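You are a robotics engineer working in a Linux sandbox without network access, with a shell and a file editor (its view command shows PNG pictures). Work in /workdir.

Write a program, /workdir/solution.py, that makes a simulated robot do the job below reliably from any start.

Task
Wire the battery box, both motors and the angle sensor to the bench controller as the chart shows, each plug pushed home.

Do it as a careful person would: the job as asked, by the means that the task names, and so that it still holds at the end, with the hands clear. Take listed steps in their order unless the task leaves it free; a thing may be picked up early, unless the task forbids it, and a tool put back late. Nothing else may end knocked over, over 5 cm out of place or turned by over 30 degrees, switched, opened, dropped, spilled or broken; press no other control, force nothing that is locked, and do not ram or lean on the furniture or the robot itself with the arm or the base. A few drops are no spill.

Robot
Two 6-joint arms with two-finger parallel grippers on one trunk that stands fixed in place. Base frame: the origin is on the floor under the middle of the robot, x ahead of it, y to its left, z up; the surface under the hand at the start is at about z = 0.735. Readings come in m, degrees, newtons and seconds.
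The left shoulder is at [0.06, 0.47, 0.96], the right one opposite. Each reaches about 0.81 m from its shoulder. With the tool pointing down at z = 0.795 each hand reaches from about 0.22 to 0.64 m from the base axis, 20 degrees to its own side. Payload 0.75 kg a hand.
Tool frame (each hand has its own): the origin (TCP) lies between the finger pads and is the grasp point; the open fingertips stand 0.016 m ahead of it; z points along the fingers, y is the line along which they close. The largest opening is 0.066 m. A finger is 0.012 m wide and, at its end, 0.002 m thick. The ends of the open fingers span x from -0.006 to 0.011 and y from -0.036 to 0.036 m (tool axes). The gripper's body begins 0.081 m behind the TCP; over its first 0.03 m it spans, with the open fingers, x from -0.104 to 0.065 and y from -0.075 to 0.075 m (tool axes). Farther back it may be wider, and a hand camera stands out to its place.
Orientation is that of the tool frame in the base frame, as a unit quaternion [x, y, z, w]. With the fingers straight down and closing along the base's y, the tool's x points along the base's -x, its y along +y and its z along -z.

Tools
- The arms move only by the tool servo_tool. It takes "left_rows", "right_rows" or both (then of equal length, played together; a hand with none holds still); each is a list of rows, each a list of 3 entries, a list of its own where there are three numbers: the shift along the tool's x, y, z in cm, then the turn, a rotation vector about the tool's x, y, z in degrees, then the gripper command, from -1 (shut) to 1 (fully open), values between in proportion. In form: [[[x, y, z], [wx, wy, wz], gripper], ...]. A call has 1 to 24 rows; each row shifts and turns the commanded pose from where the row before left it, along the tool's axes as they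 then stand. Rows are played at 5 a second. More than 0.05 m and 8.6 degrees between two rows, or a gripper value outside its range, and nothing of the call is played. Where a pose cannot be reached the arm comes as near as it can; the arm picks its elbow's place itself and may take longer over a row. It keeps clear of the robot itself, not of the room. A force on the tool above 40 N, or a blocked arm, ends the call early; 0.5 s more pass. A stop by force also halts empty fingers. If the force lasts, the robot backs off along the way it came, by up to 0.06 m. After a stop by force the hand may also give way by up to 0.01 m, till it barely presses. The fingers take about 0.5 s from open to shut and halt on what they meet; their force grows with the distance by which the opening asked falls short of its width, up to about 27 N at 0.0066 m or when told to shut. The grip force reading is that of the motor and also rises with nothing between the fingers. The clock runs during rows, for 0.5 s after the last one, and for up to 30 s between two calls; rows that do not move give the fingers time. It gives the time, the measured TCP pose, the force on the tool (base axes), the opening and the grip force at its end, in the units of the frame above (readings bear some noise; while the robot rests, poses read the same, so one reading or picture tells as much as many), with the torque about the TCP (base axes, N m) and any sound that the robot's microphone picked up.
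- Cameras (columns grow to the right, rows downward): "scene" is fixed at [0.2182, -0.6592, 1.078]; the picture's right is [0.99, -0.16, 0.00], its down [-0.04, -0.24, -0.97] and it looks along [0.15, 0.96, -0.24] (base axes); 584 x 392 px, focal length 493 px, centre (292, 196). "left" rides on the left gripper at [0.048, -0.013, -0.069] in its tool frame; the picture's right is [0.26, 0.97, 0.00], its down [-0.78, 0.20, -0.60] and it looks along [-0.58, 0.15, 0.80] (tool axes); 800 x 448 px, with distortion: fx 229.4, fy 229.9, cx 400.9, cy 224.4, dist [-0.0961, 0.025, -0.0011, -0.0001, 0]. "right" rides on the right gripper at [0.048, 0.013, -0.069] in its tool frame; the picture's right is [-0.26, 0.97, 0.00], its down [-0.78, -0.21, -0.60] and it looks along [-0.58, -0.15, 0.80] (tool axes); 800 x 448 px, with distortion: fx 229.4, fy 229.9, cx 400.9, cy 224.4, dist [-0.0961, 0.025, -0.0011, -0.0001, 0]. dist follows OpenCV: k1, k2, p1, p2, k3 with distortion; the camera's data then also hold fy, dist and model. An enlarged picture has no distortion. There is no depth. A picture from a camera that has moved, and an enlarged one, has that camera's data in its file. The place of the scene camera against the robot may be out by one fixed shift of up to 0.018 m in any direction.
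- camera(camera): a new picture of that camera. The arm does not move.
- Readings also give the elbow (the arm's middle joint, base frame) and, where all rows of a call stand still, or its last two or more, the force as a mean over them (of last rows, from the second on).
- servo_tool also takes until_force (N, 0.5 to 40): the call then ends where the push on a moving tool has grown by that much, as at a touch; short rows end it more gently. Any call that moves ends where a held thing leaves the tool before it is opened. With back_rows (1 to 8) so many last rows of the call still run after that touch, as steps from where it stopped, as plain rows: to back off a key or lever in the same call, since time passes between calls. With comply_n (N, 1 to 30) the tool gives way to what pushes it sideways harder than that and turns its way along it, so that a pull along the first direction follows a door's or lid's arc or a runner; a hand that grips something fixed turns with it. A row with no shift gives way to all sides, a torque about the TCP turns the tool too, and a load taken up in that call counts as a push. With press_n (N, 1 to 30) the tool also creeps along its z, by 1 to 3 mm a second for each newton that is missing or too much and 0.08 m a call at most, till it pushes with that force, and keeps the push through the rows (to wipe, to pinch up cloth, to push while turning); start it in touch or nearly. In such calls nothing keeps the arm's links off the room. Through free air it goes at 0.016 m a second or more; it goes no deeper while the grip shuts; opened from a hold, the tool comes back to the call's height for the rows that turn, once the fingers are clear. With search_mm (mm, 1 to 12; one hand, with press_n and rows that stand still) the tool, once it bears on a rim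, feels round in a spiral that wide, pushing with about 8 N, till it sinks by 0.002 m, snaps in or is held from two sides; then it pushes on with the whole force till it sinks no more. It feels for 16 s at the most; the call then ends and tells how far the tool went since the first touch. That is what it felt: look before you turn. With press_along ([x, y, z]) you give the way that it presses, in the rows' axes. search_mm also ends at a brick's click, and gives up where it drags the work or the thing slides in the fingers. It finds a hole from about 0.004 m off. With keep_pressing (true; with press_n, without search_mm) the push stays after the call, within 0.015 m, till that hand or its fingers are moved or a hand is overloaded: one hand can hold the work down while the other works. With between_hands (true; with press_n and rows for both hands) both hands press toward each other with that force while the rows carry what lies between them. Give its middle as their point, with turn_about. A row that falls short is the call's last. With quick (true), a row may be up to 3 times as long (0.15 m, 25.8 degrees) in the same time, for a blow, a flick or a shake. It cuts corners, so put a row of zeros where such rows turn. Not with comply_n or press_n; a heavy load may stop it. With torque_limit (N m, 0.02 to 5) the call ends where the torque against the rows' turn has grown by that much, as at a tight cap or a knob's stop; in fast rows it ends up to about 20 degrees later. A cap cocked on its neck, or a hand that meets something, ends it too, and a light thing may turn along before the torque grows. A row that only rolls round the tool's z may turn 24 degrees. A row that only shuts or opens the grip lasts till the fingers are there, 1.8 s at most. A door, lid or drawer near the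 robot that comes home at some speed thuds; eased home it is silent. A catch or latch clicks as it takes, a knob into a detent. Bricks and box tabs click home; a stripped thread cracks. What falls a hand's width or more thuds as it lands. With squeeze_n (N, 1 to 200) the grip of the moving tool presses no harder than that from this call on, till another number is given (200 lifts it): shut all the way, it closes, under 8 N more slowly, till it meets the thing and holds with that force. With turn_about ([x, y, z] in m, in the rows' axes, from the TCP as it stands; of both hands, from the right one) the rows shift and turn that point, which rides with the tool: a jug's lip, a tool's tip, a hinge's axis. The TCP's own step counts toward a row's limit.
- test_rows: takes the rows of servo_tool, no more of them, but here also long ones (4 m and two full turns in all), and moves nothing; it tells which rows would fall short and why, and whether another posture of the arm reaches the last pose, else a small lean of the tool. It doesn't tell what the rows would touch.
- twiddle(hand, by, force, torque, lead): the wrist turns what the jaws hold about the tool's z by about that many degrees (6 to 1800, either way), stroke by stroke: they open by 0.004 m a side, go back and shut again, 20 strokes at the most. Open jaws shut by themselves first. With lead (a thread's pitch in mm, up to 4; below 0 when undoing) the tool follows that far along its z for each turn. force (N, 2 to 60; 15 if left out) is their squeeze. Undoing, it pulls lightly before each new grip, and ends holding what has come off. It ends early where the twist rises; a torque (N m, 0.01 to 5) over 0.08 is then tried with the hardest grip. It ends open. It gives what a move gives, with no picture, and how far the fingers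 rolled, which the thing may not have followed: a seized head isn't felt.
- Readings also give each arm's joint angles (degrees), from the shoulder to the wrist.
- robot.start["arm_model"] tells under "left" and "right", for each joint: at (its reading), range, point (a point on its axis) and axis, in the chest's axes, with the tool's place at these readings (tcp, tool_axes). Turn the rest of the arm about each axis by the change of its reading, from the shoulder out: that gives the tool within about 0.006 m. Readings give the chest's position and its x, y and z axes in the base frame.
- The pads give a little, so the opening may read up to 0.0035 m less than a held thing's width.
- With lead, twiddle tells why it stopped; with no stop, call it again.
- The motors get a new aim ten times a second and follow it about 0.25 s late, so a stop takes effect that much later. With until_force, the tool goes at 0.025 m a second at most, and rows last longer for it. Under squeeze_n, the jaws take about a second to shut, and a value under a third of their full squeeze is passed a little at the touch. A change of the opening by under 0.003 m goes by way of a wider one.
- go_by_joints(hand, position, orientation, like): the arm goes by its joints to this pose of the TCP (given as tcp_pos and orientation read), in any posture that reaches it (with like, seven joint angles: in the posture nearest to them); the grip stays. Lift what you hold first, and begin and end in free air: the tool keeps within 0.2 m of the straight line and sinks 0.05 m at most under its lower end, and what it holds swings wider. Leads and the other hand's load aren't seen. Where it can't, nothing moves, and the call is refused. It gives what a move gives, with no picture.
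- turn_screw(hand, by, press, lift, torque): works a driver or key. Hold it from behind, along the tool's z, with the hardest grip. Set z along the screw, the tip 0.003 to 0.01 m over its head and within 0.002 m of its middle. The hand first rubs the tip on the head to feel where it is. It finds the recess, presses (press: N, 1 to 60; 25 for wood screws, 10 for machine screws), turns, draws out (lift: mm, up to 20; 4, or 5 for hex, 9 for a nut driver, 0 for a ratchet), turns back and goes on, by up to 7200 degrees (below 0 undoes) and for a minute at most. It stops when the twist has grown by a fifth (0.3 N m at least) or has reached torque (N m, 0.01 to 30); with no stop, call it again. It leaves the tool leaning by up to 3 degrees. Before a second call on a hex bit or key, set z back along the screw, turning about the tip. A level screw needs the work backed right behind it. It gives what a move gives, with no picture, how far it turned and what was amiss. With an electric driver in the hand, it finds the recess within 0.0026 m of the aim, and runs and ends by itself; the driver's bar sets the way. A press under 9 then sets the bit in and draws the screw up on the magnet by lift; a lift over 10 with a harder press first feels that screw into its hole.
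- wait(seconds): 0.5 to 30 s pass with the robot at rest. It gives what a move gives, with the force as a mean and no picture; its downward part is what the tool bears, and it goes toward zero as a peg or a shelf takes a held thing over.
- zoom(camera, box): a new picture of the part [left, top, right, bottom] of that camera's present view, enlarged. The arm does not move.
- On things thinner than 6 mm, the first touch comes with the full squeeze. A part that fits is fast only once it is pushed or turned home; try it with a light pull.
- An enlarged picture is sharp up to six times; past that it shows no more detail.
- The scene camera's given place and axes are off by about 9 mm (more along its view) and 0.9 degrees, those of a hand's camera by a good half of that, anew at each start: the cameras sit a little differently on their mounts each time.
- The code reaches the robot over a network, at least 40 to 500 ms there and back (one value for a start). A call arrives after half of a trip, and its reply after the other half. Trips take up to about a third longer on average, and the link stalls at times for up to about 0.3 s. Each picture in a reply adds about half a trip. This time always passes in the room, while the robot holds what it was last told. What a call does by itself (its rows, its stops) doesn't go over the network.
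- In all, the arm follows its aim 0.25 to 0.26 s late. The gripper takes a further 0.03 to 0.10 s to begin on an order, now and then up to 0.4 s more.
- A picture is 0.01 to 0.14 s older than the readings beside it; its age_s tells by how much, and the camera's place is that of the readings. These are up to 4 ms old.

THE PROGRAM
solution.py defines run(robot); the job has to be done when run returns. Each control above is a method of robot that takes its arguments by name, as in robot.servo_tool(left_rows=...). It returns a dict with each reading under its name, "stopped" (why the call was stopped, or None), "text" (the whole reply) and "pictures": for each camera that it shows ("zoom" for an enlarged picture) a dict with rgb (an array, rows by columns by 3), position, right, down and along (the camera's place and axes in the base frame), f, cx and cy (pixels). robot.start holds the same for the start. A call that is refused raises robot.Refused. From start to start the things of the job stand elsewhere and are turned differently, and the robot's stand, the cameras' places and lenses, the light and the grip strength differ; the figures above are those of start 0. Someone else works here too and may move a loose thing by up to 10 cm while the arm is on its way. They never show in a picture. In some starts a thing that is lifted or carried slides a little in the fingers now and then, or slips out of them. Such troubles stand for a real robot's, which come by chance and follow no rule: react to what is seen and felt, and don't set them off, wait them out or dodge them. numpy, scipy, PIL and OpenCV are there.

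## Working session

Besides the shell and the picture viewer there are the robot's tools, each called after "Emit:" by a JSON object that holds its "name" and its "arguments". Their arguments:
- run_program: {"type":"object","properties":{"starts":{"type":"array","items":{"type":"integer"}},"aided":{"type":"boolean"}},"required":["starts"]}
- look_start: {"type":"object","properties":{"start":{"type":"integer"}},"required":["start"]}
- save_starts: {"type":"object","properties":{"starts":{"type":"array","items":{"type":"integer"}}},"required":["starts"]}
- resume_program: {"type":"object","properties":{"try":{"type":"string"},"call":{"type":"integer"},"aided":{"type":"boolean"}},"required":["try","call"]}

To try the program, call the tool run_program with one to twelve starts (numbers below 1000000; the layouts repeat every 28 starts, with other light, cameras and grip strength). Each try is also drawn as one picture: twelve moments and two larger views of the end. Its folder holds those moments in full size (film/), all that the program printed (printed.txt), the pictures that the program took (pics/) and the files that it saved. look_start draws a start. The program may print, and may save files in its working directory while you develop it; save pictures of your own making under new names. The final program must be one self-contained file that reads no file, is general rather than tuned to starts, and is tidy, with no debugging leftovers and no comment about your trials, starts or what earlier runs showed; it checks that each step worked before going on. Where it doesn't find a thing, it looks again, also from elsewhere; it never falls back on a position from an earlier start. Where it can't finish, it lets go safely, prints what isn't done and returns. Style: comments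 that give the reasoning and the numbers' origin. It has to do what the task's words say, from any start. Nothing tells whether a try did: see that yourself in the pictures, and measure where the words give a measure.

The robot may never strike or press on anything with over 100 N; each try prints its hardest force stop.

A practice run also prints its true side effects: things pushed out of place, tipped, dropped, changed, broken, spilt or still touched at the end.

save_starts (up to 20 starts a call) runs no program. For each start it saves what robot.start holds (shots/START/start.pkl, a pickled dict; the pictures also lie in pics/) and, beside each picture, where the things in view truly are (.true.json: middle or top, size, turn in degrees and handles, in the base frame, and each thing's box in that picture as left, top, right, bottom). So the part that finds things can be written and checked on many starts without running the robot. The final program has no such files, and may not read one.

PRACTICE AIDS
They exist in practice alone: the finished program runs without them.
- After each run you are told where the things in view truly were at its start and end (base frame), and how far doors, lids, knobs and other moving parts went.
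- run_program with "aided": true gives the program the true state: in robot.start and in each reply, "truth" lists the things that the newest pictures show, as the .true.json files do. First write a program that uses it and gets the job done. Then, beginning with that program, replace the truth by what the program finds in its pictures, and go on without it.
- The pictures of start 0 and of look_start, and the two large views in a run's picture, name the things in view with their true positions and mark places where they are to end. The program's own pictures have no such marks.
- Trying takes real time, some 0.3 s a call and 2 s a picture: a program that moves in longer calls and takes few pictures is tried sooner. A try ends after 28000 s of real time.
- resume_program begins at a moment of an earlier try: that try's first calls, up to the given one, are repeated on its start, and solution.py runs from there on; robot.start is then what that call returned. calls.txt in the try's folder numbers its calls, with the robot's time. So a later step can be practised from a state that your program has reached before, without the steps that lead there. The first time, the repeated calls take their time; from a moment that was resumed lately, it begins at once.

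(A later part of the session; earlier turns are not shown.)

```bash
cd /workdir/dev; cat p4_arm.py; cat h.py; cat build.sh brief.sh
```

```text
# ---------------------------------------------------------------- one arm

OPEN = 0.066

# Joints from the waist to the wrist's roll. Friction holds each one still till its aim is SLACK ahead of it;
# STIFFNESS (N m a radian) is the motor's torque over that lead. Both were measured from the readings.
SLACK = np.array([0.3, 0.55, 0.35, 0.1, 0.1, 0.3]) * DEG
STIFFNESS = np.array([55, 265, 210, 20, 130, 10])


class Arm:
    """Moves are planned in joint angles, so that friction can be made up for joint by joint.

    The angles q are the true ones as far as known: the readings plus the offsets that the camera has shown.
    """

    def __init__(self, robot, side):
        self.robot, self.side = robot, side
        self.outward = 1 if side == 'left' else -1
        start, model = robot.start, robot.start['arm_model'][side]
        chest = pose(np.transpose(start['chest axes']), start['chest position'])
        self.joints = [i for i, (low, high) in enumerate(model['range']) if high > low]
        self.model_angles = np.array(model['at'])[self.joints] * DEG
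        self.model_points = apply(chest, np.array(model['point'])[self.joints])
        self.model_axes = unit(np.array(model['axis'])[self.joints] @ chest[:3, :3].T)
        self.model_tool = chest @ pose(Rotation.from_matrix(np.transpose(model['tool_axes'])).as_matrix(), model['tcp'])
        self.offsets = np.zeros(6)
        self.lead = np.zeros(6)  # of the aim over the reading, in the middle of the slack
        self.opening = OPEN
        self.read(start)
        self.aim = self.reading
        self.view = start['pictures'][side]
        self.mount = inv(self.T) @ camera_pose(self.view)

    def kinematics(self, q):
        """The tool's pose and the Jacobian."""
        T, axes, points = np.eye(4), [], []
        for axis, point, angle in zip(self.model_axes, self.model_points, q - self.model_angles):
            axes.append(T[:3, :3] @ axis)
            points.append(apply(T, point))
            R = rot(axis * angle)
            T = T @ pose(R, point - R @ point)
        T = T @ self.model_tool
        return T, np.vstack([np.cross(axes, T[:3, 3] - points).T, np.transpose(axes)])

    def angles_for(self, T, q=None):
        """Joint angles for a pose, near q or else with the elbow up; None where it is out of reach."""
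        if q is None:
            x, y, _ = apply(T, [0, 0, -0.2]) - self.model_points[1]
            waist = -self.outward * np.arctan2(y, x)
            q = np.array([waist, 25 * DEG, 95 * DEG, 0, 60 * DEG, waist])
        for _ in range(30):
            there, J = self.kinematics(q)
            error = gap(there, T)
            if np.abs(error).max() < 1e-6:
                return q
            step = np.linalg.solve(J.T @ J + 1e-6 * np.eye(6), J.T @ error)
            q = q + step / max(1, np.abs(step).max() / 0.3)
        return None

    def ease(self, T):
        """Degrees to spare at a pose, before the elbow or the wrist is too straight or a joint is near its end."""
        q = self.angles_for(T)
        if q is None:
            return -90
        _, shoulder, elbow, forearm, wrist, roll = (q - self.offsets) / DEG
        return min(2 * (67 - shoulder), elbow - 25, 165 - elbow, 130 - abs(forearm), wrist - 12, 120 - wrist, 165 - abs(roll))

    @property
    def q(self):
        return self.reading + self.offsets

    @property
    def T(self):
        return self.kinematics(self.q)[0]

    def read(self, reply):
        # The joint readings are rounded to 0.1 degrees, a millimetre at the tool; its pose is read finer.
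        tool = pose(Rotation.from_quat(reply[self.side + '_orientation']).as_matrix(), reply[self.side + '_tcp_pos'])
        rounded = np.array(reply[self.side + '_joint angles'])[self.joints] * DEG
        exact = self.angles_for(tool, rounded)
        self.reading = rounded if exact is None else exact
        self.width = reply[self.side + '_width']
        self.force = np.array(reply[self.side + '_wrist_force'])

    def play(self, aims, rest=1, motion=None):
        """One row for each of these aims of the motors, then rest rows that stand still. Gives the reply's text."""
        grip = 2 * self.opening / OPEN - 1
        poses = [self.kinematics(aim)[0] for aim in [self.aim] + aims + aims[-1:] * rest]
        steps = [gap(np.eye(4), inv(a) @ b) for a, b in zip(poses, poses[1:])]
        rows = [[(100 * step[:3]).tolist(), (step[3:] / DEG).tolist(), grip] for step in steps]
        before, text = self.reading, ''
        for first in range(0, len(rows), 24):
            try:
                reply = self.robot.servo_tool(**{self.side + '_rows': rows[first:first + 24]})
            except self.robot.Refused as refusal:
                raise Trouble(f'a move of the {self.side} arm was refused: {refusal}') from refusal
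            self.read(reply)
            text += reply['text']
            if reply['stopped'] or 'out of reach' in reply['text']:
                # After that the rows count from where the tool has got to.
                self.aim = self.reading
                raise Trouble(f"the {self.side} arm was stopped: {reply['stopped'] or 'out of reach'}")
        self.aim = aims[-1]
        moved, ahead = self.reading - before if motion is None else motion, self.aim - self.reading
        self.lead = np.where(np.abs(moved) > 0.15 * DEG, ahead - np.sign(moved) * SLACK, np.clip(self.lead, ahead - SLACK, ahead + SLACK))
        return text

    def aim_for(self, q, motion):
        """The aim that brings the joints to q while they turn in the sense of motion."""
        return q - self.offsets + self.lead + SLACK * np.clip(motion / (0.1 * DEG), -1, 1)

    def move(self, *poses, stride=0.035):
        """Go through the poses, at most stride and 7 degrees a row, straight in the joint angles."""
        aims, q = [self.aim], self.q
        for T in poses:
            goal = self.angles_for(T)
            if goal is None:
                raise Trouble(f'a pose is out of reach of the {self.side} arm')
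            a, b = self.aim_for(q, goal - q), self.aim_for(goal, goal - q)
            way = [self.kinematics(a + (b - a) * share)[0] for share in np.linspace(0, 1, 5)]
            longest = np.max([np.linalg.norm(gap(A, B).reshape(2, 3), axis=1) for A, B in zip(way, way[1:])], 0)
            count = int(4 * max(longest / [stride, 7 * DEG])) + 1
            # The first aim only takes up the slack, so that all joints set off together.
            aims += self.between(aims[-1], a) + [a + (b - a) * k / count for k in range(1, count + 1)]
            q, motion = goal, goal - q
        self.play(aims[1:], motion=motion if len(poses) > 1 else None)

    def travel(self, T, *then, stride=0.035):
        """Go to T on a nearly straight line, and on through the further poses."""
        start = self.T
        way = gap(start, T)
        shares = np.linspace(0, 1, int(np.linalg.norm(way[:3]) / 0.08) + 2)[1:-1]
        stops = [pose(rot(share * way[3:]) @ start[:3, :3], start[:3, 3] + share * way[:3]) for share in shares]
        self.move(*[stop for stop in stops if self.ease(stop) > 0], T, *then, stride=stride)

    def press(self, T, ahead, force, rows=2):
        """Aim at pose T, on the way to pose ahead, and so much beyond it that the tool gives that force (base axes)."""
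        q = self.angles_for(T, self.q)
        aim = self.aim_for(q, self.angles_for(ahead, q) - self.q) + self.kinematics(q)[1][:3].T @ force / STIFFNESS
        lead, start = self.lead, self.aim
        text = self.play([start + (aim - start) * k / rows for k in range(1, rows + 1)])
        if np.any(force):
            self.lead = lead
        return text

    def between(self, a, b):
        count = int(np.abs(b - a).max() / (2 * DEG)) + 1
        return [a + (b - a) * k / count for k in range(1, count + 1)]

    def settle(self, T, tolerance, tries=4):
        for _ in range(tries):
            self.move(T, stride=0.012)
            if np.linalg.norm(gap(self.T, T)[:3]) < tolerance:
                break

    def set_opening(self, opening):
        self.opening = opening
        self.play([self.aim], rest=3)

    def look(self, points=None, fingers=(-1, 1)):
        """A picture, enlarged (up to the six times that are sharp) on the given points of the tool's frame."""
        if points is None:
            data = self.robot.camera(camera=self.side)['pictures'][self.side]
        else:
            whole = Picture(self.view, self.mount)
            pixels = np.clip(whole.project(points), 0, whole.size)
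            half = whole.size / 2 * np.clip(((np.ptp(pixels, axis=0) + 20) / whole.size).max(), 1 / 6, 1)
            middle = np.clip((pixels.min(0) + pixels.max(0)) / 2, half, whole.size - half)
            box = [int(round(v)) for v in np.r_[middle - half, middle + half]]
            data = self.robot.zoom(camera=self.side, box=box)['pictures']['zoom']
        return Picture(data, self.mount).without_fingers(self.width, fingers)


"""development harness: logs and overlays around sol.py"""
import sol, cv2, pickle, sys, time, numpy as np
from sol import *
np.set_printoptions(precision=1, suppress=True, linewidth=200)
S6=np.r_[[1000]*3,[57.3]*3]
LOG=None; STATE=dict(n=0,calls=0,t=0); REC=[]
def log(*a):
    global LOG
    if LOG is None: LOG=open('log.txt','w')
    print(f"[{STATE['calls']}]",*a,file=LOG,flush=True)
def show(pic,fit=None,im=None):
    if im is None:
        im=(255*(np.clip(pic.rgb[:,:,::-1],0,255)/255)**0.8).astype(np.uint8).copy()
        cv2.drawContours(im,cv2.findContours(pic.hidden,cv2.RETR_LIST,cv2.CHAIN_APPROX_SIMPLE)[0],-1,(0,160,255),1)
    if fit is not None and len(fit.edges):
        for u,g in zip(pic.project(apply(fit.T,fit.edges[:,:3])),fit.good):
            cv2.circle(im,tuple(np.round(np.clip(u,-1e3,2e3)*16).astype(int)),18,(255,255,0) if g else (255,0,255),-1,cv2.LINE_AA,4)
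    return im
def install(robot):
    for name in ('servo_tool','camera','zoom','wait','go_by_joints'):
        def wrap(f):
            def g(**k):
                r=f(**k); STATE['calls']+=1; STATE['reply']=r
                extra=[l for l in r.get('text','').split('\n') if l.startswith(('heard','stopped','left hand','right hand'))]
                if extra or r.get('stopped'): log('   !',r['stopped'],extra)
                return r
            return g
        setattr(robot,name,wrap(getattr(robot,name)))
    locate0=sol.locate
    def locate(pic,outline,guess,mask=None,**k):
        f=locate0(pic,outline,guess,mask,**k); STATE['n']+=1
        who=sys._getframe(1).f_code.co_name
        same=STATE.get('imc')==STATE['calls']
        STATE['im']=show(pic,f,STATE['im'] if same else None); STATE['imc']=STATE['calls']; cv2.imwrite(f"v{STATE['calls']:03d}.jpg",STATE['im'])
        if who in ('fit_plug','fit_row'): who=sys._getframe(2).f_code.co_name+'/'+who[4:]
        log(f'  {who}: {f.count}/{len(f.good)} change',guess.variation(f.T)*S6)
        return f
    sol.locate=locate
    look0=Arm.look
    def look(s,*a,**k):
        p=look0(s,*a,**k); r=STATE['reply']; d=list(r['pictures'].values())[0]
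        d={k:v for k,v in d.items() if k!='rgb'}; d['png']=cv2.imencode('.jpg',list(r['pictures'].values())[0]['rgb'],[cv2.IMWRITE_JPEG_QUALITY,97])[1]
        REC.append(dict(d,call=STATE['calls'],who=sys._getframe(1).f_code.co_name,side=s.side,mount=s.mount,T=s.T,reading=s.reading,width=s.width,truth=r.get('truth')))
        return p
    Arm.look=look
def dump(**k): pickle.dump(dict(k,pics=REC),open('rec.pkl','wb'))
def load(run):
    d=pickle.load(open(f'/workdir/runs/{run}/rec.pkl','rb'))
    for p in d['pics']: p['rgb']=cv2.imdecode(p['png'],1)
    return d

def trace(cls,name,after=None):
    f=getattr(cls,name)
    def fmt(x):
        if isinstance(x,Arm): return x.side
        if isinstance(x,Plan): return f'({x.arm.side} tilt {x.tilt/DEG:.0f} ease {x.ease:.0f})'
        if isinstance(x,np.ndarray) and x.shape==(4,4): return f'{np.round(x[:3,3]*1000).astype(int)}@{heading_of(x)/DEG:.0f}'
        if isinstance(x,list): return str([fmt(v) for v in x])
        if isinstance(x,float): return f'{x:.3f}'
        return 'fn' if callable(x) else str(x)
    def g(s,*a,**k):
        if after is None: log(name,*[fmt(x) for x in a])
        try: r=f(s,*a,**k)
        except Trouble as t: log('TROUBLE in',name,t); raise
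        if after is not None: after(s,a,r,fmt)
        return r
    setattr(cls,name,g)
def main(robot):
    install(robot); jobs=[]
    init=Job.__init__
    def keep(s,*a): init(s,*a); jobs.append(s)
    Job.__init__=keep
    for n in ('connect','pick','insert','lay_down','push_again'): trace(Job,n)
    trace(Job,'pick',lambda s,a,r,fmt: r or log('  CAGED'))
    trace(Job,'survey',lambda s,a,r,fmt: log('survey ->',*[c+fmt(p).replace("'",'') for c,p in s.plugs.items() if p],'cpu',int(time.process_time())))
    trace(Job,'seated_plug',lambda s,a,r,fmt: log('  seated',a[1],r and gap(IDENTITY,inv(r[0]@seat_pose(a[1]))@r[1])*S6))
    trace(Job,'grip',lambda s,a,r,fmt: log('  width',a[0].width,'held off',gap(IDENTITY,a[3]@s.held[a[0]])*S6,'F',a[0].force))
    trace(Job,'learn',lambda s,a,r,fmt: log('  row',fmt(s.row),a[0].offsets/DEG))
    trace(Job,'push_home',lambda s,a,r,fmt: log('  pushed',r,gap(a[1],a[0].T)*S6,'q',a[0].reading/DEG))
    trace(Arm,'press',lambda s,a,r,fmt: log('     press',round(float(a[2][0]),1),gap(a[0],s.T)*S6,'F',s.force))
    try: sol.run(robot)
    finally: dump(row=jobs[0].row,first=[(a.side,q,T) for a,q,T in jobs[0].sightings]); log('end',time.process_time())
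cd /workdir/dev; cat p1_geometry.py p2_models.py p3_vision.py p4_arm.py p5_job.py > sol.py
grep -v "press \|find_plug\|sight/\|grip/\|  row \|survey/row\|seated_plug/\|find_mount\|heard: snap\|TROUBLE in connect\| pick \| insert \|  width" $1/log.txt | sed 's/ 742\]/]/g; s/; the commanded pose is now the measured one//g; s/\[.stopped in row.*//' | cut -c1-${2:-170}
```

```bash
cd /workdir/dev; sed -n 1,380p p5_job.py
```

```text
# ---------------------------------------------------------------- the job

# A plug lies level on the table and goes level into its socket, so the tool's tilt is chosen once for both.
# Under 8 degrees the fingers would meet the device's front; over 40 the camera would meet the leads.
TILTS = np.arange(8, 41, 4) * DEG
ENOUGH_EASE = 6
PICK_OPENING = 0.030  # 7 mm on each side of the plug
RELEASE_OPENING = 0.025  # clears a neighbour 34 mm away
HELD_WIDTH = (0.0138, 0.0168)  # a plug is 16 mm wide, and the pads give by about 1 mm

# Places to look from: x, y to the arm's side, height over the table, tilt, turn toward the middle. From the first,
# the camera sees its whole half of the table past the fingertips, and the other arm is free to work.
LOOKOUTS = [(0.22, 0.22, 0.36, 22, 15), (0.3, 0.2, 0.3, 14, 10), (0.25, 0.3, 0.3, 14, 15), (0.34, 0.17, 0.34, 8, 0)]

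# The map of the table: cells of 4 mm over all that a lead can reach.
CELLS = np.stack(np.meshgrid(np.arange(0.19, 0.58, 0.004), np.arange(-0.62, 0.66, 0.004), TABLE), -1).reshape(-1, 3)


def grasp_pose(tilt):
    """The tool's pose in a plug's frame. The fingertips stay 5 mm over the table, so as not to pinch a cable."""
    R = leaning(tilt)
    tip = np.array([-7 + tilt / DEG / 10, 0, -2]) * MM
    return pose(R, tip - R @ finger_corner(0, 0, 0, True, False))


def between_fingers(T):
    """A plug's pose in the tool's frame once the fingers have centred it and turned it flat to their pads."""
    return pose(rot([0, np.arctan2(-T[2, 0], T[0, 0]), 0]), T[:3, 3] * [1, 0, 1])


def on_table(T):
    return flat((*T[:2, 3], TABLE + BODY[2]), heading_of(T))


def partner(socket):
    return next(other for other in WIRING[COLOUR_OF[socket]] if other != socket)


def distance(A, B):
    return np.linalg.norm(A[:3, 3] - B[:3, 3])


@dataclass
class Plan:
    ease: float
    arm: Arm
    tilt: float


class Job:
    def __init__(self, robot):
        self.arms = [Arm(robot, 'right'), Arm(robot, 'left')]
        self.row = None
        self.sightings = []  # of the row: arm, joint readings, the row's pose in the tool's frame
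        self.home = set()  # sockets whose plug is home
        self.held = {}  # for an arm that holds a plug, its pose in the tool's frame
        self.plugs = {}  # for each colour, the poses of the loose plugs from right to left
        self.cables = {}  # for each colour, the cells of the map that the lead lies on or hangs over
        self.setbacks = []  # socket and plug's pose of each try that failed

    # ---- getting one's bearings

    def go_to_lookout(self, arm, number=0):
        x, y, height, tilt, turn = LOOKOUTS[number % len(LOOKOUTS)]
        T = pose(rot([0, 0, -arm.outward * turn * DEG]) @ leaning(tilt * DEG), (x, arm.outward * y, TABLE + height))
        if distance(arm.T, T) > 0.025:
            if arm.T[2, 3] < TABLE + 0.12:
                arm.travel(shift(-0.03, 0, 0.05) @ arm.T)
            arm.opening = OPEN
            arm.travel(T)

    def find_mount(self, arm):
        """The camera sits some millimetres off its given place: find it from the dark fingers over the light table."""
        for x, y in ((0.25, 0.2), (0.22, 0.26), (0.3, 0.15), (0.2, 0.16)):
            arm.travel(pose(leaning(0), (x, arm.outward * y, TABLE + 0.2)))
            edges = finger_outline(arm.width)
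            picture = arm.look(np.r_[edges[:, :3], corners(shift(z=0.016), [0.02, 0.04, 0])], fingers=())
            fit = locate(picture, lambda eye: edges, Guess(IDENTITY, spread(4, 0.3), IDENTITY), tries=48)
            if fit.share > 0.8:
                arm.mount = inv(fit.T) @ arm.mount
                return
        raise Trouble(f'the {arm.side} camera does not make out the fingers')

    def find_row(self, arm):
        """Find the devices, from where they were seen before or from the purple sensor at their end."""
        for number in range(len(LOOKOUTS)):
            self.go_to_lookout(arm, number)
            picture = arm.look(corners(inv(arm.T) @ shift(0.52, arm.outward * 0.15, TABLE), [0.1, 0.33, 0.03]))
            guesses = [] if self.row is None else [self.row]
            for x, y, _ in thick_spots(picture, 'purple', arm.T, TABLE + 0.035, 8 * MM)[:3]:
                guesses.append(shift(x - 0.015, y - SOCKETS['angle sensor'] * MM, TABLE))
            for guess in guesses:
                fit = fit_row(picture, inv(arm.T) @ guess, spread(12, 3.5), tries=72)
                if fit.count > 150 and fit.share > 0.7:
                    self.learn(arm, fit.T)
                    return
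        raise Trouble(f'the {arm.side} camera does not find the devices')

    def learn(self, arm, seen):
        """Fit the row's place on the table and the offsets of all joints to every sighting so far."""
        self.sightings.append((arm, arm.reading, seen))
        start = arm.T @ seen if self.row is None else self.row

        def unpack(x):
            return flat((x[0], x[1], TABLE), x[2]), dict(zip(self.arms, x[3:].reshape(2, 6)))

        def misses(x):
            # Play in the joints leaves about 2 mm and 0.6 degrees that no offset explains.
            row, offsets = unpack(x)
            seen = [gap(a.kinematics(q + offsets[a])[0], row @ inv(T)) / spread(2, 0.6) for a, q, T in self.sightings]
            return np.concatenate(seen + [x[3:] / (1.5 * DEG)])

        x = least_squares(misses, np.r_[start[:2, 3], heading_of(start), np.zeros(12)], loss='soft_l1').x
        self.row, offsets = unpack(x)
        for a in self.arms:
            a.offsets = offsets[a]

    def seat(self, socket):
        return self.row @ seat_pose(socket)

    def open_sockets(self, colour):
        return sorted(set(WIRING[colour]) - self.home, key=SOCKETS.get)

    # ---- finding the leads

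    def spots(self, picture, colour, tool):
        """Where a picture shows something as thick as a plug on the table before the devices."""
        seated = [corners(inv(tool) @ self.seat(socket), BODY + 6 * MM) for socket in self.home & set(WIRING[colour])]
        spots = thick_spots(picture.without(picture.paint(seated)), colour, tool, TABLE + BODY[2], 4.5 * MM)
        # Other parts, some of them red, lie from half a metre to the left of the controller on.
        return [spot for spot in spots if (np.abs(apply(inv(self.row), spot)[:2] + [0.2, 0]) < [0.2, 0.5]).all()]

    def plug_near(self, arm, colour, tool, place, reach):
        """Look closely at a place, the tool being at that pose. Gives the pose of the plug that lies there, or None."""
        picture = arm.look(corners(inv(tool) @ shift(*place), [0.035, 0.035, 0.01]))
        for spot in sorted(self.spots(picture, colour, tool), key=lambda spot: np.linalg.norm(spot - place))[:2]:
            if np.linalg.norm(spot - place) < reach:
                fit = find_plug(picture, colour, tool, spot)
                if fit.share > 0.55 and fit.count > 50:
                    return tool @ fit.T
        return None

    def survey(self, lookout):
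        """Map the leads, find their loose plugs, and see that the others are still in their sockets."""
        self.plugs = {colour: [] for colour in WIRING}
        self.cables = {colour: np.zeros(len(CELLS), bool) for colour in WIRING}
        views = []
        for arm in self.arms:
            self.go_to_lookout(arm, lookout)
            picture = arm.look(corners(inv(arm.T) @ shift(0.4, arm.outward * 0.26, TABLE), [0.19, 0.3, 0]))
            # The devices tell where the camera is more truly than the joints do.
            fit = fit_row(picture, inv(arm.T) @ self.row, spread(6, 1.5))
            tool = self.row @ inv(fit.T) if fit.count > 80 and fit.share > 0.7 else arm.T
            views.append((arm, picture, tool))
            self.map_cables(picture, tool, CELLS[:, 1] * arm.outward > -0.02)
            for socket in list(self.home):
                seat = picture.paint([corners(inv(tool) @ self.seat(socket), BODY)]) > 0
                seen = seat & (picture.hidden == 0) & (picture.leads(but=COLOUR_OF[socket]) == 0)
                if seen.sum() > 0.5 * seat.sum() > 50 and picture.mask(COLOUR_OF[socket])[seen].mean() < 0.3:
                    print(f'The plug has come out of socket {socket}.')
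                    self.home.remove(socket)
        for colour, plugs in self.plugs.items():
            spots = [(spot, arm, tool) for arm, picture, tool in views for spot in self.spots(picture, colour, tool)[:4]]
            for spot, arm, tool in sorted(spots, key=lambda s: s[0][1] * s[1].outward < 0):
                if len(plugs) < len(self.open_sockets(colour)) and all(np.linalg.norm(spot - plug[:3, 3]) > 0.022 for plug in plugs):
                    plug = self.plug_near(arm, colour, tool, spot, 0.02)
                    if plug is not None and all(distance(plug, other) > 0.014 for other in plugs):
                        plugs.append(on_table(plug))
            plugs.sort(key=lambda plug: plug[1, 3])
        if lookout % len(LOOKOUTS):
            for arm in self.arms:
                self.go_to_lookout(arm)

    def map_cables(self, picture, tool, wanted):
        """One picture does not show a cable's height: one that hangs from a socket may be anywhere up to 30 mm."""
        for colour, cells in self.cables.items():
            mask = cv2.dilate(cv2.morphologyEx(picture.mask(colour), cv2.MORPH_OPEN, np.ones((2, 2))), np.ones((3, 3)))
            for height in (5, 17, 29) if self.home & set(WIRING[colour]) else (5,):
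                pixels = picture.project(apply(inv(tool) @ shift(z=height * MM), CELLS))
                cells |= wanted & picture.sees(pixels) & (lookup(mask, pixels[None])[0] > 0.5)

    def clutter(self, place, half, colours):
        """The share of a patch of table that these leads take up."""
        patch = (np.abs(apply(inv(place), CELLS)[:, :2]) < half).all(1)
        return sum(self.cables[colour][patch].sum() for colour in colours) / max(1, patch.sum())

    # ---- choosing plug, hand and tilt

    def hindrance(self, plug, socket):
        """What speaks against putting this plug into this socket now rather than later."""
        colour = COLOUR_OF[socket]
        inward = np.sign(SOCKETS[partner(socket)] - SOCKETS[socket])
        cost = 0.4 * (partner(socket) not in self.home)  # a lead that is begun is best finished
        for other_colour, others in self.plugs.items():
            for other in others:
                if other is not plug:
                    # The cable will hang from the socket in a bow 0.17 m deep, and bar the way to plugs under it.
                    x, y, _ = apply(inv(self.row @ socket_pose(socket)), other[:3, 3])
                    if x > -0.16 and abs(y - inward * 2.2 * x * x) < 0.028:
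                        cost += 1 if x < -0.08 else 2
                    if other_colour == colour and y * inward < 0:
                        cost += 0.7  # the lead would be laid across itself
        movable = [other for other in WIRING if other != colour and self.plugs[other]]
        cost += min(1.5, 10 * self.clutter(plug, [0.016, 0.014], movable))
        return cost + sum(0.5 * (socket == failed) + (distance(plug, place) < 0.02) for failed, place in self.setbacks)

    def ease(self, arm, plug, tilt):
        """How easily a hand holds a plug at that pose, and lifts it from there, with its fingers clear of the devices."""
        T = plug @ grasp_pose(tilt)
        if self.clearance(T, RELEASE_OPENING) < 1.5 * MM:
            return -90
        return min(arm.ease(T), arm.ease(shift(-0.015, 0, 0.05) @ T))

    def clearance(self, T, opening):
        """The distance from the fingers to the devices' fronts."""
        points = apply(inv(self.row) @ T, [p for side in (-1, 1) for up in range(0, 70, 4) for p in finger_section(side, opening, up)])
        return -np.max(points[:, 0], where=points[:, 2] < 0.058, initial=-1)

    def plan(self, plug, goal, arms=None):
        """The best hand and tilt to take a plug from one pose to another; a moderate tilt sees the most."""
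        plans = []
        for arm in arms or self.arms:
            for tilt in TILTS:
                ease = self.ease(arm, goal, tilt)
                plans.append(Plan(min(ease, self.ease(arm, plug, tilt)) if ease > -20 else ease, arm, tilt))
        return max(plans, key=lambda plan: min(plan.ease, 20) - 0.25 * abs(plan.tilt / DEG - 20))

    def shortfall(self, plug, socket):
        """How far the ease of taking a plug straight to its socket falls short of what will do."""
        seat = self.seat(socket)
        return min(ENOUGH_EASE, self.plan(seat, seat).ease - 1) - self.plan(plug, seat).ease

    def free_place(self, plug, socket, ease_there):
        """A bare place nearby to lay a plug down, from where it can be taken to its socket."""
        others = [colour for colour in WIRING if colour != COLOUR_OF[socket]]
        # The bent cable turns a plug away from its other end by 30 degrees or so: it is laid down that way.
        heading = 30 * DEG * np.sign(SOCKETS[socket] - SOCKETS[partner(socket)])
        places = [flat((x, y, TABLE + BODY[2]), heading) for x in np.arange(self.row[0, 3] - 0.1, 0.26, -0.025)
                  for y in plug[1, 3] + np.arange(-0.3, 0.31, 0.02)]
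        if partner(socket) in self.home:
            places = [place for place in places if distance(place, self.seat(partner(socket))) < 0.3]
        costs = [60 * self.clutter(place, [0.035, 0.025], others) + 30 * distance(plug, place) for place in places]
        best, best_value = None, -np.inf
        for cost, place in sorted(zip(costs, places), key=lambda pair: pair[0]):
            if 10 - cost < best_value:
                break
            spare = ease_there(place)
            if spare > 0:
                for turn in (-15 * DEG, 15 * DEG):
                    spare = min(spare, ENOUGH_EASE - self.shortfall(place @ flat((0, 0, 0), turn), socket))
                if min(spare, 10) - cost > best_value:
                    best, best_value = place, min(spare, 10) - cost
        if best is None:
            raise Trouble(f'there is no place to lay the {COLOUR_OF[socket]} plug down')
        return best

    # ---- handling a plug

    def pick(self, arm, colour, plug, tilt):
        """Lift a plug off the table. Tells whether it has come up alone."""
        grasp = grasp_pose(tilt)
        arm.opening = PICK_OPENING
        arm.travel(shift(-0.02, 0, 0.09) @ plug @ grasp, shift(z=0.045) @ plug @ grasp)
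        seen = self.plug_near(arm, colour, arm.T, plug[:3, 3], 0.035)
        if seen is None or abs(gap(plug, seen)[5]) > 25 * DEG:
            raise Trouble(f'the {colour} plug does not lie where it was seen')
        self.grip(arm, colour, seen, grasp)
        # Lifted from under a seated plug it would lever that out, so there it is first drawn back over the table.
        room = min(0, -0.1 - apply(inv(self.row), plug[:3, 3])[0])
        if room < 0 and any(abs(self.seat(socket)[1, 3] - plug[1, 3]) < 0.04 for socket in self.home):
            arm.move(shift(room, 0, 0.004) @ arm.T, stride=0.012)
        arm.move(shift(-0.015, 0, 0.05) @ arm.T, stride=0.02)
        picture = arm.look(corners(self.held[arm], BODY + 10 * MM))
        body = (picture.paint([corners(self.held[arm], BODY - MM)]) > 0) & (picture.hidden == 0)
        return picture.leads(but=colour)[body].mean() < 0.04

    def grip(self, arm, colour, plug, grasp):
        """Lower the open fingers around a plug, take a last look, and shut them."""
        arm.settle(shift(z=0.02) @ plug @ grasp, 2.5 * MM, 3)
        arm.settle(shift(z=0.003) @ plug @ grasp, 2 * MM, 2)
        seen = inv(arm.T) @ plug
        fit = fit_plug(arm.look(corners(seen, [0.028, 0.014, 0.01])), colour, seen, spread(1.5, 1.5))
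        if fit.share < 0.5 or fit.count < 35:
            raise Trouble(f'the {colour} plug is not seen between the fingers')
        plug = arm.T @ fit.T
        arm.settle(plug @ grasp, 1.3 * MM, 3)
        held = between_fingers(inv(arm.T) @ plug)
        arm.set_opening(0)
        if not HELD_WIDTH[0] < arm.width < HELD_WIDTH[1]:
            raise Trouble(f'the fingers shut to {arm.width / MM:.1f} mm, which is not the width of the {colour} plug')
        self.held[arm] = held

    def lay_down(self, arm, place):
        T = place @ inv(self.held[arm])
        arm.travel(shift(z=0.045) @ T, stride=0.025)
        arm.move(shift(z=0.012) @ T, stride=0.015)
        arm.move(T, stride=0.008)
        self.let_go(arm)

    def let_go(self, arm):
        self.held.pop(arm, None)
        arm.set_opening(max(RELEASE_OPENING, arm.width + 5 * MM))
        arm.move(shift(z=0.02) @ arm.T @ shift(z=-0.03), stride=0.015)

    def sight(self, arm, socket, row, sigma, half):
        """Fit both the held plug, which may have slid, and the socket before it. Gives the row in the tool's frame."""
        colour, seen, held = COLOUR_OF[socket], inv(arm.T) @ row, self.held[arm]
        near = np.sign(arm.mount[1, 3])
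        picture = arm.look(np.r_[corners(seen @ socket_pose(socket), [0, half, 0.025]), corners(held, BODY)], fingers=[near])
        plug = fit_plug(picture, colour, held, spread(np.array([2, 0.4, 2]), np.array([0.8, 4, 0.8])))
        if plug.count < 35:
            raise Trouble(f'the {colour} plug is not seen in the fingers')
        self.held[arm] = plug.T
        nose = NOSE[colour] / 2
        picture = picture.without(picture.paint([corners(plug.T, BODY), corners(plug.T @ shift(BODY[0] + nose), [nose, 0.006, 0.004])]))
        fit = fit_row(picture.without_fingers(arm.width, [-near]), seen, sigma, socket)
        rim = np.linalg.norm(fit.edges[:, :3] - socket_pose(socket)[:3, 3], axis=1) < 0.01
        return fit.T if fit.share > 0.6 and fit.good[rim].sum() >= max(20, 0.6 * rim.sum()) else None

    def insert(self, arm, socket):
        row, colour = self.row, COLOUR_OF[socket]
        nose = NOSE[colour]

        def tool(depth, y=0.0, z=0.0):
            """The tool's pose that puts the tip of the plug's nose at that place in the socket's frame."""
            return row @ seat_pose(socket) @ shift(depth - nose, y, z) @ inv(self.held[arm])

        def tip():
            return apply(inv(row @ socket_pose(socket)) @ arm.T @ self.held[arm], [BODY[0] + nose, 0, 0])

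        # The camera sits to one side and sees the socket through the gap between the fingers only from that side.
        aside = arm.mount[1, 3]
        arm.travel(tool(-0.045, 0.8 * aside, 0.035), stride=0.025)
        for y, z in ((0.8 * aside, 0.004), (1.3 * aside, -0.004), (0.3 * aside, 0.012)):
            arm.move(tool(-0.035, y, z), stride=0.015)
            seen = self.sight(arm, socket, row, spread(6, 2.5), 0.12)
            if seen is not None:
                break
        else:
            raise Trouble(f'socket {socket} is not seen')
        self.learn(arm, seen)
        row = arm.T @ seen

        # The nose's chamfer finds the socket from 2.5 mm off. Height is the least sure, so further tries vary it.
        for lift in np.array([0, 0, 1.5, -1.5, 0]) * MM:
            if arm.ease(tool(nose)) < -8 or self.clearance(self.row @ inv(row) @ tool(nose), 2 * BODY[1]) < 0:
                raise Trouble(f'the {colour} plug has slid too far in the fingers')
            arm.settle(tool(-0.013, 0.4 * aside, -0.002), 2 * MM, 2)
            seen = self.sight(arm, socket, row, spread(2, 1), 0.05)
            if seen is None:
                continue
            row = arm.T @ seen
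            forward = row[:3, 0]
            for depth in np.array([-11, -8, -5, -2]) * MM:
                arm.press(tool(depth, z=lift), tool(depth + 2 * MM, z=lift), 0 * forward, rows=1)
            if np.linalg.norm(tip()[1:] - [0, lift]) < 2 * MM:
                for depth, force in ((3 * MM, 2), (6 * MM, 4), (7 * MM, 5)):
                    if tip()[0] < 4 * MM:
                        arm.press(tool(depth, z=lift), tool(depth + 2 * MM, z=lift), force * forward)
                if tip()[0] > 3 * MM and self.push_home(arm, tool(nose), forward):
                    self.home.add(socket)
                    self.let_go(arm)
                    return
            arm.move(tool(-0.008, *tip()[1:]), stride=0.005)
        raise Trouble(f'the {colour} plug does not go into socket {socket}')

    def push_home(self, arm, T, forward):
        """Push ever harder till the plug snaps in, then try it with a light pull."""
        beyond = shift(*(2 * MM * forward)) @ T
        for force in (5, 8, 11, 14, 17, 20):
            if 'snap' in arm.press(T, beyond, force * forward):
                break
        arm.press(T, beyond, 8 * forward)
        depth = (arm.T[:3, 3] - T[:3, 3]) @ forward
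        arm.press(T, T, -4 * forward)
        arm.press(T, T, 1e-3 * forward)
        return depth > -2.5 * MM and (arm.T[:3, 3] - T[:3, 3]) @ forward > depth - 2 * MM

    def retire(self, arm):
        """Let go safely of whatever is held and go back up to the lookout."""
```

```bash
cd /workdir/dev; sed -n 381,900p p5_job.py
```

```text
        for _ in range(4):
            try:
                if arm in self.held and arm.width > HELD_WIDTH[0] / 2:
                    back = min(0, -0.1 - apply(inv(self.row), (arm.T @ self.held[arm])[:3, 3])[0])
                    arm.move(shift(back) @ arm.T, stride=0.01)
                    self.lay_down(arm, on_table(arm.T @ self.held[arm]))
                elif arm.opening == 0 or arm.T[2, 3] < TABLE + 0.06:
                    self.let_go(arm)
                self.go_to_lookout(arm)
                return
            except Trouble as trouble:
                print(f'While drawing back, {trouble}.')
                self.held.pop(arm, None)

    # ---- checking the work

    def seated_plug(self, arm, socket, sigma):
        """Fit a socket's device and its plug in one picture. Gives both poses, or None."""
        picture = arm.look(corners(inv(arm.T) @ self.seat(socket), [0.03, 0.07, 0.03]))
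        row = fit_row(picture, inv(arm.T) @ self.row, sigma)
        plug = fit_plug(picture, COLOUR_OF[socket], row.T @ seat_pose(socket), spread(np.array([4, 0.5, 0.5]), np.array([1, 2, 2])))
        if min(row.share, plug.share) < 0.55 or min(row.count, plug.count) < 45:
            return None
        return arm.T @ row.T, arm.T @ plug.T

    def is_flush(self, socket):
        """Whether a plug is seen to lie against its device. The fits are good to about half a millimetre."""
        for arm in sorted(self.arms, key=lambda arm: -arm.outward * self.seat(socket)[1, 3]):
            seen = self.seated_plug(arm, socket, spread(6, 1.5))
            if seen is not None:
                row, plug = seen
                return (inv(row @ seat_pose(socket)) @ plug)[0, 3] > -1.2 * MM
        return False

    def push_again(self, socket):
        """Take hold of a plug that may stand out of its socket, and push it home."""
        plan = self.plan(self.seat(socket), self.seat(socket))
        arm, grasp = plan.arm, grasp_pose(plan.tilt)
        arm.opening = RELEASE_OPENING
        arm.travel(shift(-0.02, 0, 0.07) @ self.seat(socket) @ grasp, shift(-0.005, 0, 0.04) @ self.seat(socket) @ grasp)
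        seen = self.seated_plug(arm, socket, spread(6, 2.5))
        if seen is None:
            raise Trouble(f'the plug in socket {socket} is not seen')
        row, plug = seen
        self.grip(arm, COLOUR_OF[socket], plug, grasp)
        if not self.push_home(arm, row @ seat_pose(socket) @ inv(self.held[arm]), row[:3, 0]):
            self.home.remove(socket)
            raise Trouble(f'the plug does not stay in socket {socket}')
        self.let_go(arm)

    # ---- the whole

    def connect(self, plug, socket):
        """Put a plug into its socket, or else lay it where that can be done next."""
        colour, place = COLOUR_OF[socket], None
        if self.shortfall(plug, socket) > 0:
            place = self.free_place(plug, socket, lambda place: self.plan(plug, place).ease)
        plan = self.plan(plug, self.seat(socket) if place is None else place)
        alone = self.pick(plan.arm, colour, plug, plan.tilt)
        if place is None and not alone:
            # Another cable lies between the fingers. It springs back when the plug is set down away from it.
            place = self.free_place(plug, socket, lambda place: self.ease(plan.arm, place, plan.tilt))
        if place is None:
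            self.insert(plan.arm, socket)
        else:
            self.lay_down(plan.arm, place)
            self.setbacks.append((socket, IDENTITY))

    def next_plug(self):
        """The loose plug that is best taken next, and its socket; the left end of a lead goes to the left socket."""
        options = []
        for colour, plugs in self.plugs.items():
            sockets = self.open_sockets(colour)
            options += zip(plugs, sockets) if len(plugs) == len(sockets) else itertools.product(plugs, sockets)
        return min(options, default=None, key=lambda option: self.hindrance(*option) + distance(option[0], self.seat(option[1]))
                   + 0.3 * (self.shortfall(*option) > 0))

    def wire(self):
        """Gives the sockets that were not seen with their plug home at the end."""
        for arm in sorted(self.arms, key=lambda arm: -arm.outward * arm.T[1, 3]):
            self.find_mount(arm)
        for arm in self.arms:
            self.find_row(arm)
        lookout, pushed = 0, []
        for _ in range(40):
            option = None
            try:
                self.survey(lookout)
                if len(self.home) == len(COLOUR_OF):
                    doubtful = [socket for socket in COLOUR_OF if not self.is_flush(socket) and pushed.count(socket) < 2]
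                    if not doubtful:
                        return
                    pushed.append(doubtful[0])
                    self.push_again(doubtful[0])
                else:
                    option = self.next_plug()
                    if option is None:
                        raise Trouble('no loose plug is to be seen')
                    self.connect(*option)
                lookout = 0
            except Trouble as trouble:
                print(f'Trying again: {trouble}.')
                lookout += 1
                if option is not None:
                    self.setbacks.append(option[::-1])
            for arm in self.arms:
                self.retire(arm)


def run(robot):
    job = Job(robot)
    job.wire()
    print('Home:', sorted(job.home))
```

View /workdir/start0/pics/000_scene.png

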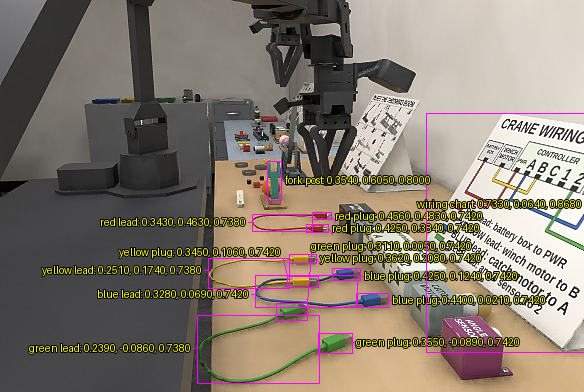

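```bash
cd /workdir; ls; ls runs | tail -20; cat dev/t14.py; cat dev/t13.py | head -60; cat dev/montage.py; df -h /workdir | tail -1
```

```text
dev
pics
runs
shots
solution.py
start0
view
010_start0
010_start10
010_start22
010_start26
011_start0
012_start0
013_start0
014_start0
015_start1
015_start10
015_start11
015_start12
015_start2
015_start3
015_start4
015_start5
015_start6
015_start7
015_start8
015_start9
import h,sys,pickle
from h import *
class R: pass
r=R(); r.start=pickle.load(open('/workdir/shots/0/start.pkl','rb')); a=Arm(r,'left')
print(a.model_points*1000); print(apply(inv(a.model_tool),a.model_points)[3:]*1000)
def doubt(picture, fit, point):
    edges = fit.edges[fit.good]
    pixels, normals = in_picture(picture, fit.T, edges)
    pivot = fit.T @ shift(*point)
    J = np.array([((picture.project(apply(pivot @ nudge(1e-6*e) @ inv(pivot) @ fit.T, edges[:, :3])) - pixels) * normals).sum(1)/1e-6 for e in np.eye(6)]).T
    return np.sqrt(np.diag(np.linalg.inv(J.T@J+np.diag(spread(10,3)**-2.)))[:3])
import re
for run in ('015_start4','015_start12','015_start7'):
    d=load(run); P={p['call']:p for p in d['pics']}; n=0
    for l in open(f'/workdir/runs/{run}/log.txt'):
        m=re.match(r'\[(\d+)\] insert \w+ (.*)',l)
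        if m: sock=m[2].strip()
        m=re.match(r'\[(\d+)\]   sight/row: (\S+)',l)
        if m and n<22 and (run!='015_start4' or int(m[1])>190):
            n+=1; p=P[int(m[1])]; pic=Picture(p,p['mount']).without_fingers(p['width'],(-1,1))
            f=fit_row(pic,inv(p['T'])@d['row'],spread(6,2.5),sock)
            rim = np.linalg.norm(f.edges[:, :3] - socket_pose(sock)[:3, 3], axis=1) < 0.01
            print(run[4:],m[1],sock[:5],'f',int(p['f']),f.count,len(f.good),'rim',f.good[rim].sum(),(doubt(pic,f,socket_pose(sock)[:3,3])*1e4).round().astype(int),end=' | ' if n%2 else '\n')
    print()
import h,sys
from h import *
from montage import montage
ims=[]
for run,c in (('015_start6',250),('015_start8',421),('015_start10',246),('015_start11',152),('015_start6',272),('015_start4',145)):
    d=load(run); p={p['call']:p for p in d['pics']}[c]
    pic=Picture(p,p['mount']); rgb=pic.rgb[:,200:600]+4
    col='green' if c==272 else 'yellow' if c==145 else 'blue'
    L=np.log(rgb)
    a=(L[...,2]-L[...,0]) if col=='blue' else (L[...,1]-L[...,0]) if col=='green' else (L[...,1]-L[...,2])
    w=np.median(a); print(run,c,'wood',np.median(rgb.reshape(-1,3),0),round(w,2),np.percentile(a,[5,25,75,85,95,99]).round(2)*100)
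    im=show(pic)[:,200:600].copy()
    cv2.drawContours(im,cv2.findContours(pic.mask(col)[:,200:600].astype(np.uint8),cv2.RETR_LIST,cv2.CHAIN_APPROX_SIMPLE)[0],-1,(0,0,255),1)
    ims+= [im,cv2.applyColorMap(np.clip((a-w)*200+40,0,255).astype(np.uint8),cv2.COLORMAP_TURBO)]
cv2.imwrite('/workdir/view/m.jpg',montage(ims,6,0.75))
import sys, cv2, numpy as np
def montage(files, cols, scale=1.0, labels=None):
    ims=[cv2.imread(f) if isinstance(f,str) else f for f in files]
    ims=[cv2.resize(i,None,fx=scale,fy=scale,interpolation=cv2.INTER_AREA if scale<1 else cv2.INTER_CUBIC) for i in ims]
    h=max(i.shape[0] for i in ims); w=max(i.shape[1] for i in ims)
    rows=(len(ims)+cols-1)//cols
    out=np.zeros((rows*h,cols*w,3),np.uint8)
    for k,i in enumerate(ims):
        r,c=divmod(k,cols)
        out[r*h:r*h+i.shape[0],c*w:c*w+i.shape[1]]=i
        lab=labels[k] if labels else (files[k] if isinstance(files[k],str) else '')
        cv2.putText(out,lab[-40:],(c*w+3,r*h+14),0,0.45,(0,255,255),1)
    return out
if __name__=='__main__':
    out,cols,scale=sys.argv[1],int(sys.argv[2]),float(sys.argv[3])
    cv2.imwrite(out,montage(sys.argv[4:],cols,scale))
/dev/vda        252G  3.5G   78G   5% /
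```

```bash
cd /workdir; ls shots | sort -n | tr '\n' ' '; ls shots/2 shots/2/pics; cat shots/2/pics/*scene.true.json | head -c 1500; echo; cat dev/top.py
```

```text
0 1 2 3 4 5 6 7 8 9 10 11 12 13 14 15 16 17 18 19 20 21 22 23 24 25 26 27 shots/2:
pics
start.pkl

shots/2/pics:
000_left.json
000_left.png
000_left.true.json
000_right.json
000_right.png
000_right.true.json
000_scene.json
000_scene.png
000_scene.true.json
{"time_s": 0.0, "things": [{"name": "red lead", "centre": [0.246, 0.214, 0.738], "corners": [[0.184, 0.23, 0.737], [0.234, 0.158, 0.737], [0.343, 0.2, 0.742], [0.297, 0.289, 0.742]], "top_z": 0.742, "box": [183, 221, 267, 247]}, {"name": "red plug", "centre": [0.317, 0.298, 0.742], "size": [0.016, 0.014, 0.048], "yaw": -66.0, "tilt": 90, "foot_top_z": [0.735, 0.749], "box": [239, 214, 259, 224]}, {"name": "red plug", "centre": [0.363, 0.207, 0.742], "size": [0.016, 0.014, 0.048], "yaw": -70.0, "tilt": 90, "foot_top_z": [0.735, 0.749], "box": [266, 225, 288, 236]}, {"name": "yellow lead", "centre": [0.28, -0.038, 0.738], "corners": [[0.226, -0.063, 0.737], [0.35, -0.103, 0.742], [0.369, -0.001, 0.742], [0.239, 0.004, 0.737]], "top_z": 0.742, "box": [207, 268, 302, 304]}, {"name": "yellow plug", "centre": [0.392, -0.005, 0.742], "size": [0.016, 0.014, 0.051], "yaw": -100.0, "tilt": 90, "foot_top_z": [0.735, 0.749], "box": [301, 263, 332, 274]}, {"name": "yellow plug", "centre": [0.373, -0.108, 0.742], "size": [0.016, 0.014, 0.051], "yaw": -100.0, "tilt": 90, "foot_top_z": [0.735, 0.749], "box": [302, 290, 339, 303]}, {"name": "blue lead", "centre": [0.314, 0.113, 0.738], "corners": [[0.265, 0.082, 0.737], [0.387, 0.051, 0.742], [0.4, 0.155, 0.742], [0.282, 0.163, 0.737]], "top_z": 0.742, "box": [223, 237, 305, 264]}, {"name": "blue plug", "centre": [0.411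, 0.048, 0.742], "size": [0.016, 0.014, 0.051], "yaw": -96.0, "tilt": 90, "foot_top_z": [0.735, 0.749], "box": [305, 251, 335
import json,cv2,numpy as np,sys
sys.path.insert(0,'/workdir/dev')
from montage import montage
COL={'red':(0,0,255),'yellow':(0,200,220),'blue':(255,80,0),'green':(0,170,0)}
def px(x,y): return (int((0.6-y)*450),int((0.62-x)*450))
def draw(things):
    im=np.full((220,540,3),255,np.uint8)
    cv2.line(im,px(.19,.6),px(.19,-.6),(150,150,150)); cv2.line(im,px(.15,0),px(.62,0),(220,220,220))
    for t in things:
        n=t['name']; c=COL.get(n.split()[0])
        if 'corners' in t and c:
            cv2.polylines(im,[np.array([px(*p[:2]) for p in t['corners']])],False,c,1)
        elif n.endswith('plug') and c:
            a=np.radians(t['yaw']+90); x,y=t['centre'][:2]; d=np.array([np.cos(a),np.sin(a)])*0.024
            cv2.line(im,px(x-d[0],y-d[1]),px(x+d[0],y+d[1]),c,6)
        elif 'size' in t:
            x,y=t['centre'][:2]; a=np.radians(t['yaw']); s=t['size']
            u=np.array([np.cos(a),np.sin(a)])*s[0]/2; v=np.array([-np.sin(a),np.cos(a)])*s[1]/2
            cv2.polylines(im,[np.array([px(*(np.array([x,y])+i*u+j*v)) for i,j in((1,1),(1,-1),(-1,-1),(-1,1))])],True,(60,60,60),1)
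    return im
if __name__=='__main__':
    ims=[];names=set()
    for s in range(28):
        things={}
        for cam in ('scene','left','right'):
            for t in json.load(open(f'shots/{s}/pics/000_{cam}.true.json'))['things']:
                things[(t['name'],tuple(t.get('centre',t.get('top',[0]))))]=t; names.add(t['name'])
        ims.append(draw(things.values()))
    print(names)
    cv2.imwrite('view/m.jpg',montage(ims,4,0.85,[str(i) for i in range(28)]))
```

```bash
cd /workdir; python dev/top.py
```

```text
{'boom extension', 'green lead', 'fork post', 'throwing ball', 'green plug', 'red lead', 'red plug', 'blue plug', 'wiring chart', 'yellow lead', 'blue lead', 'yellow plug'}
```

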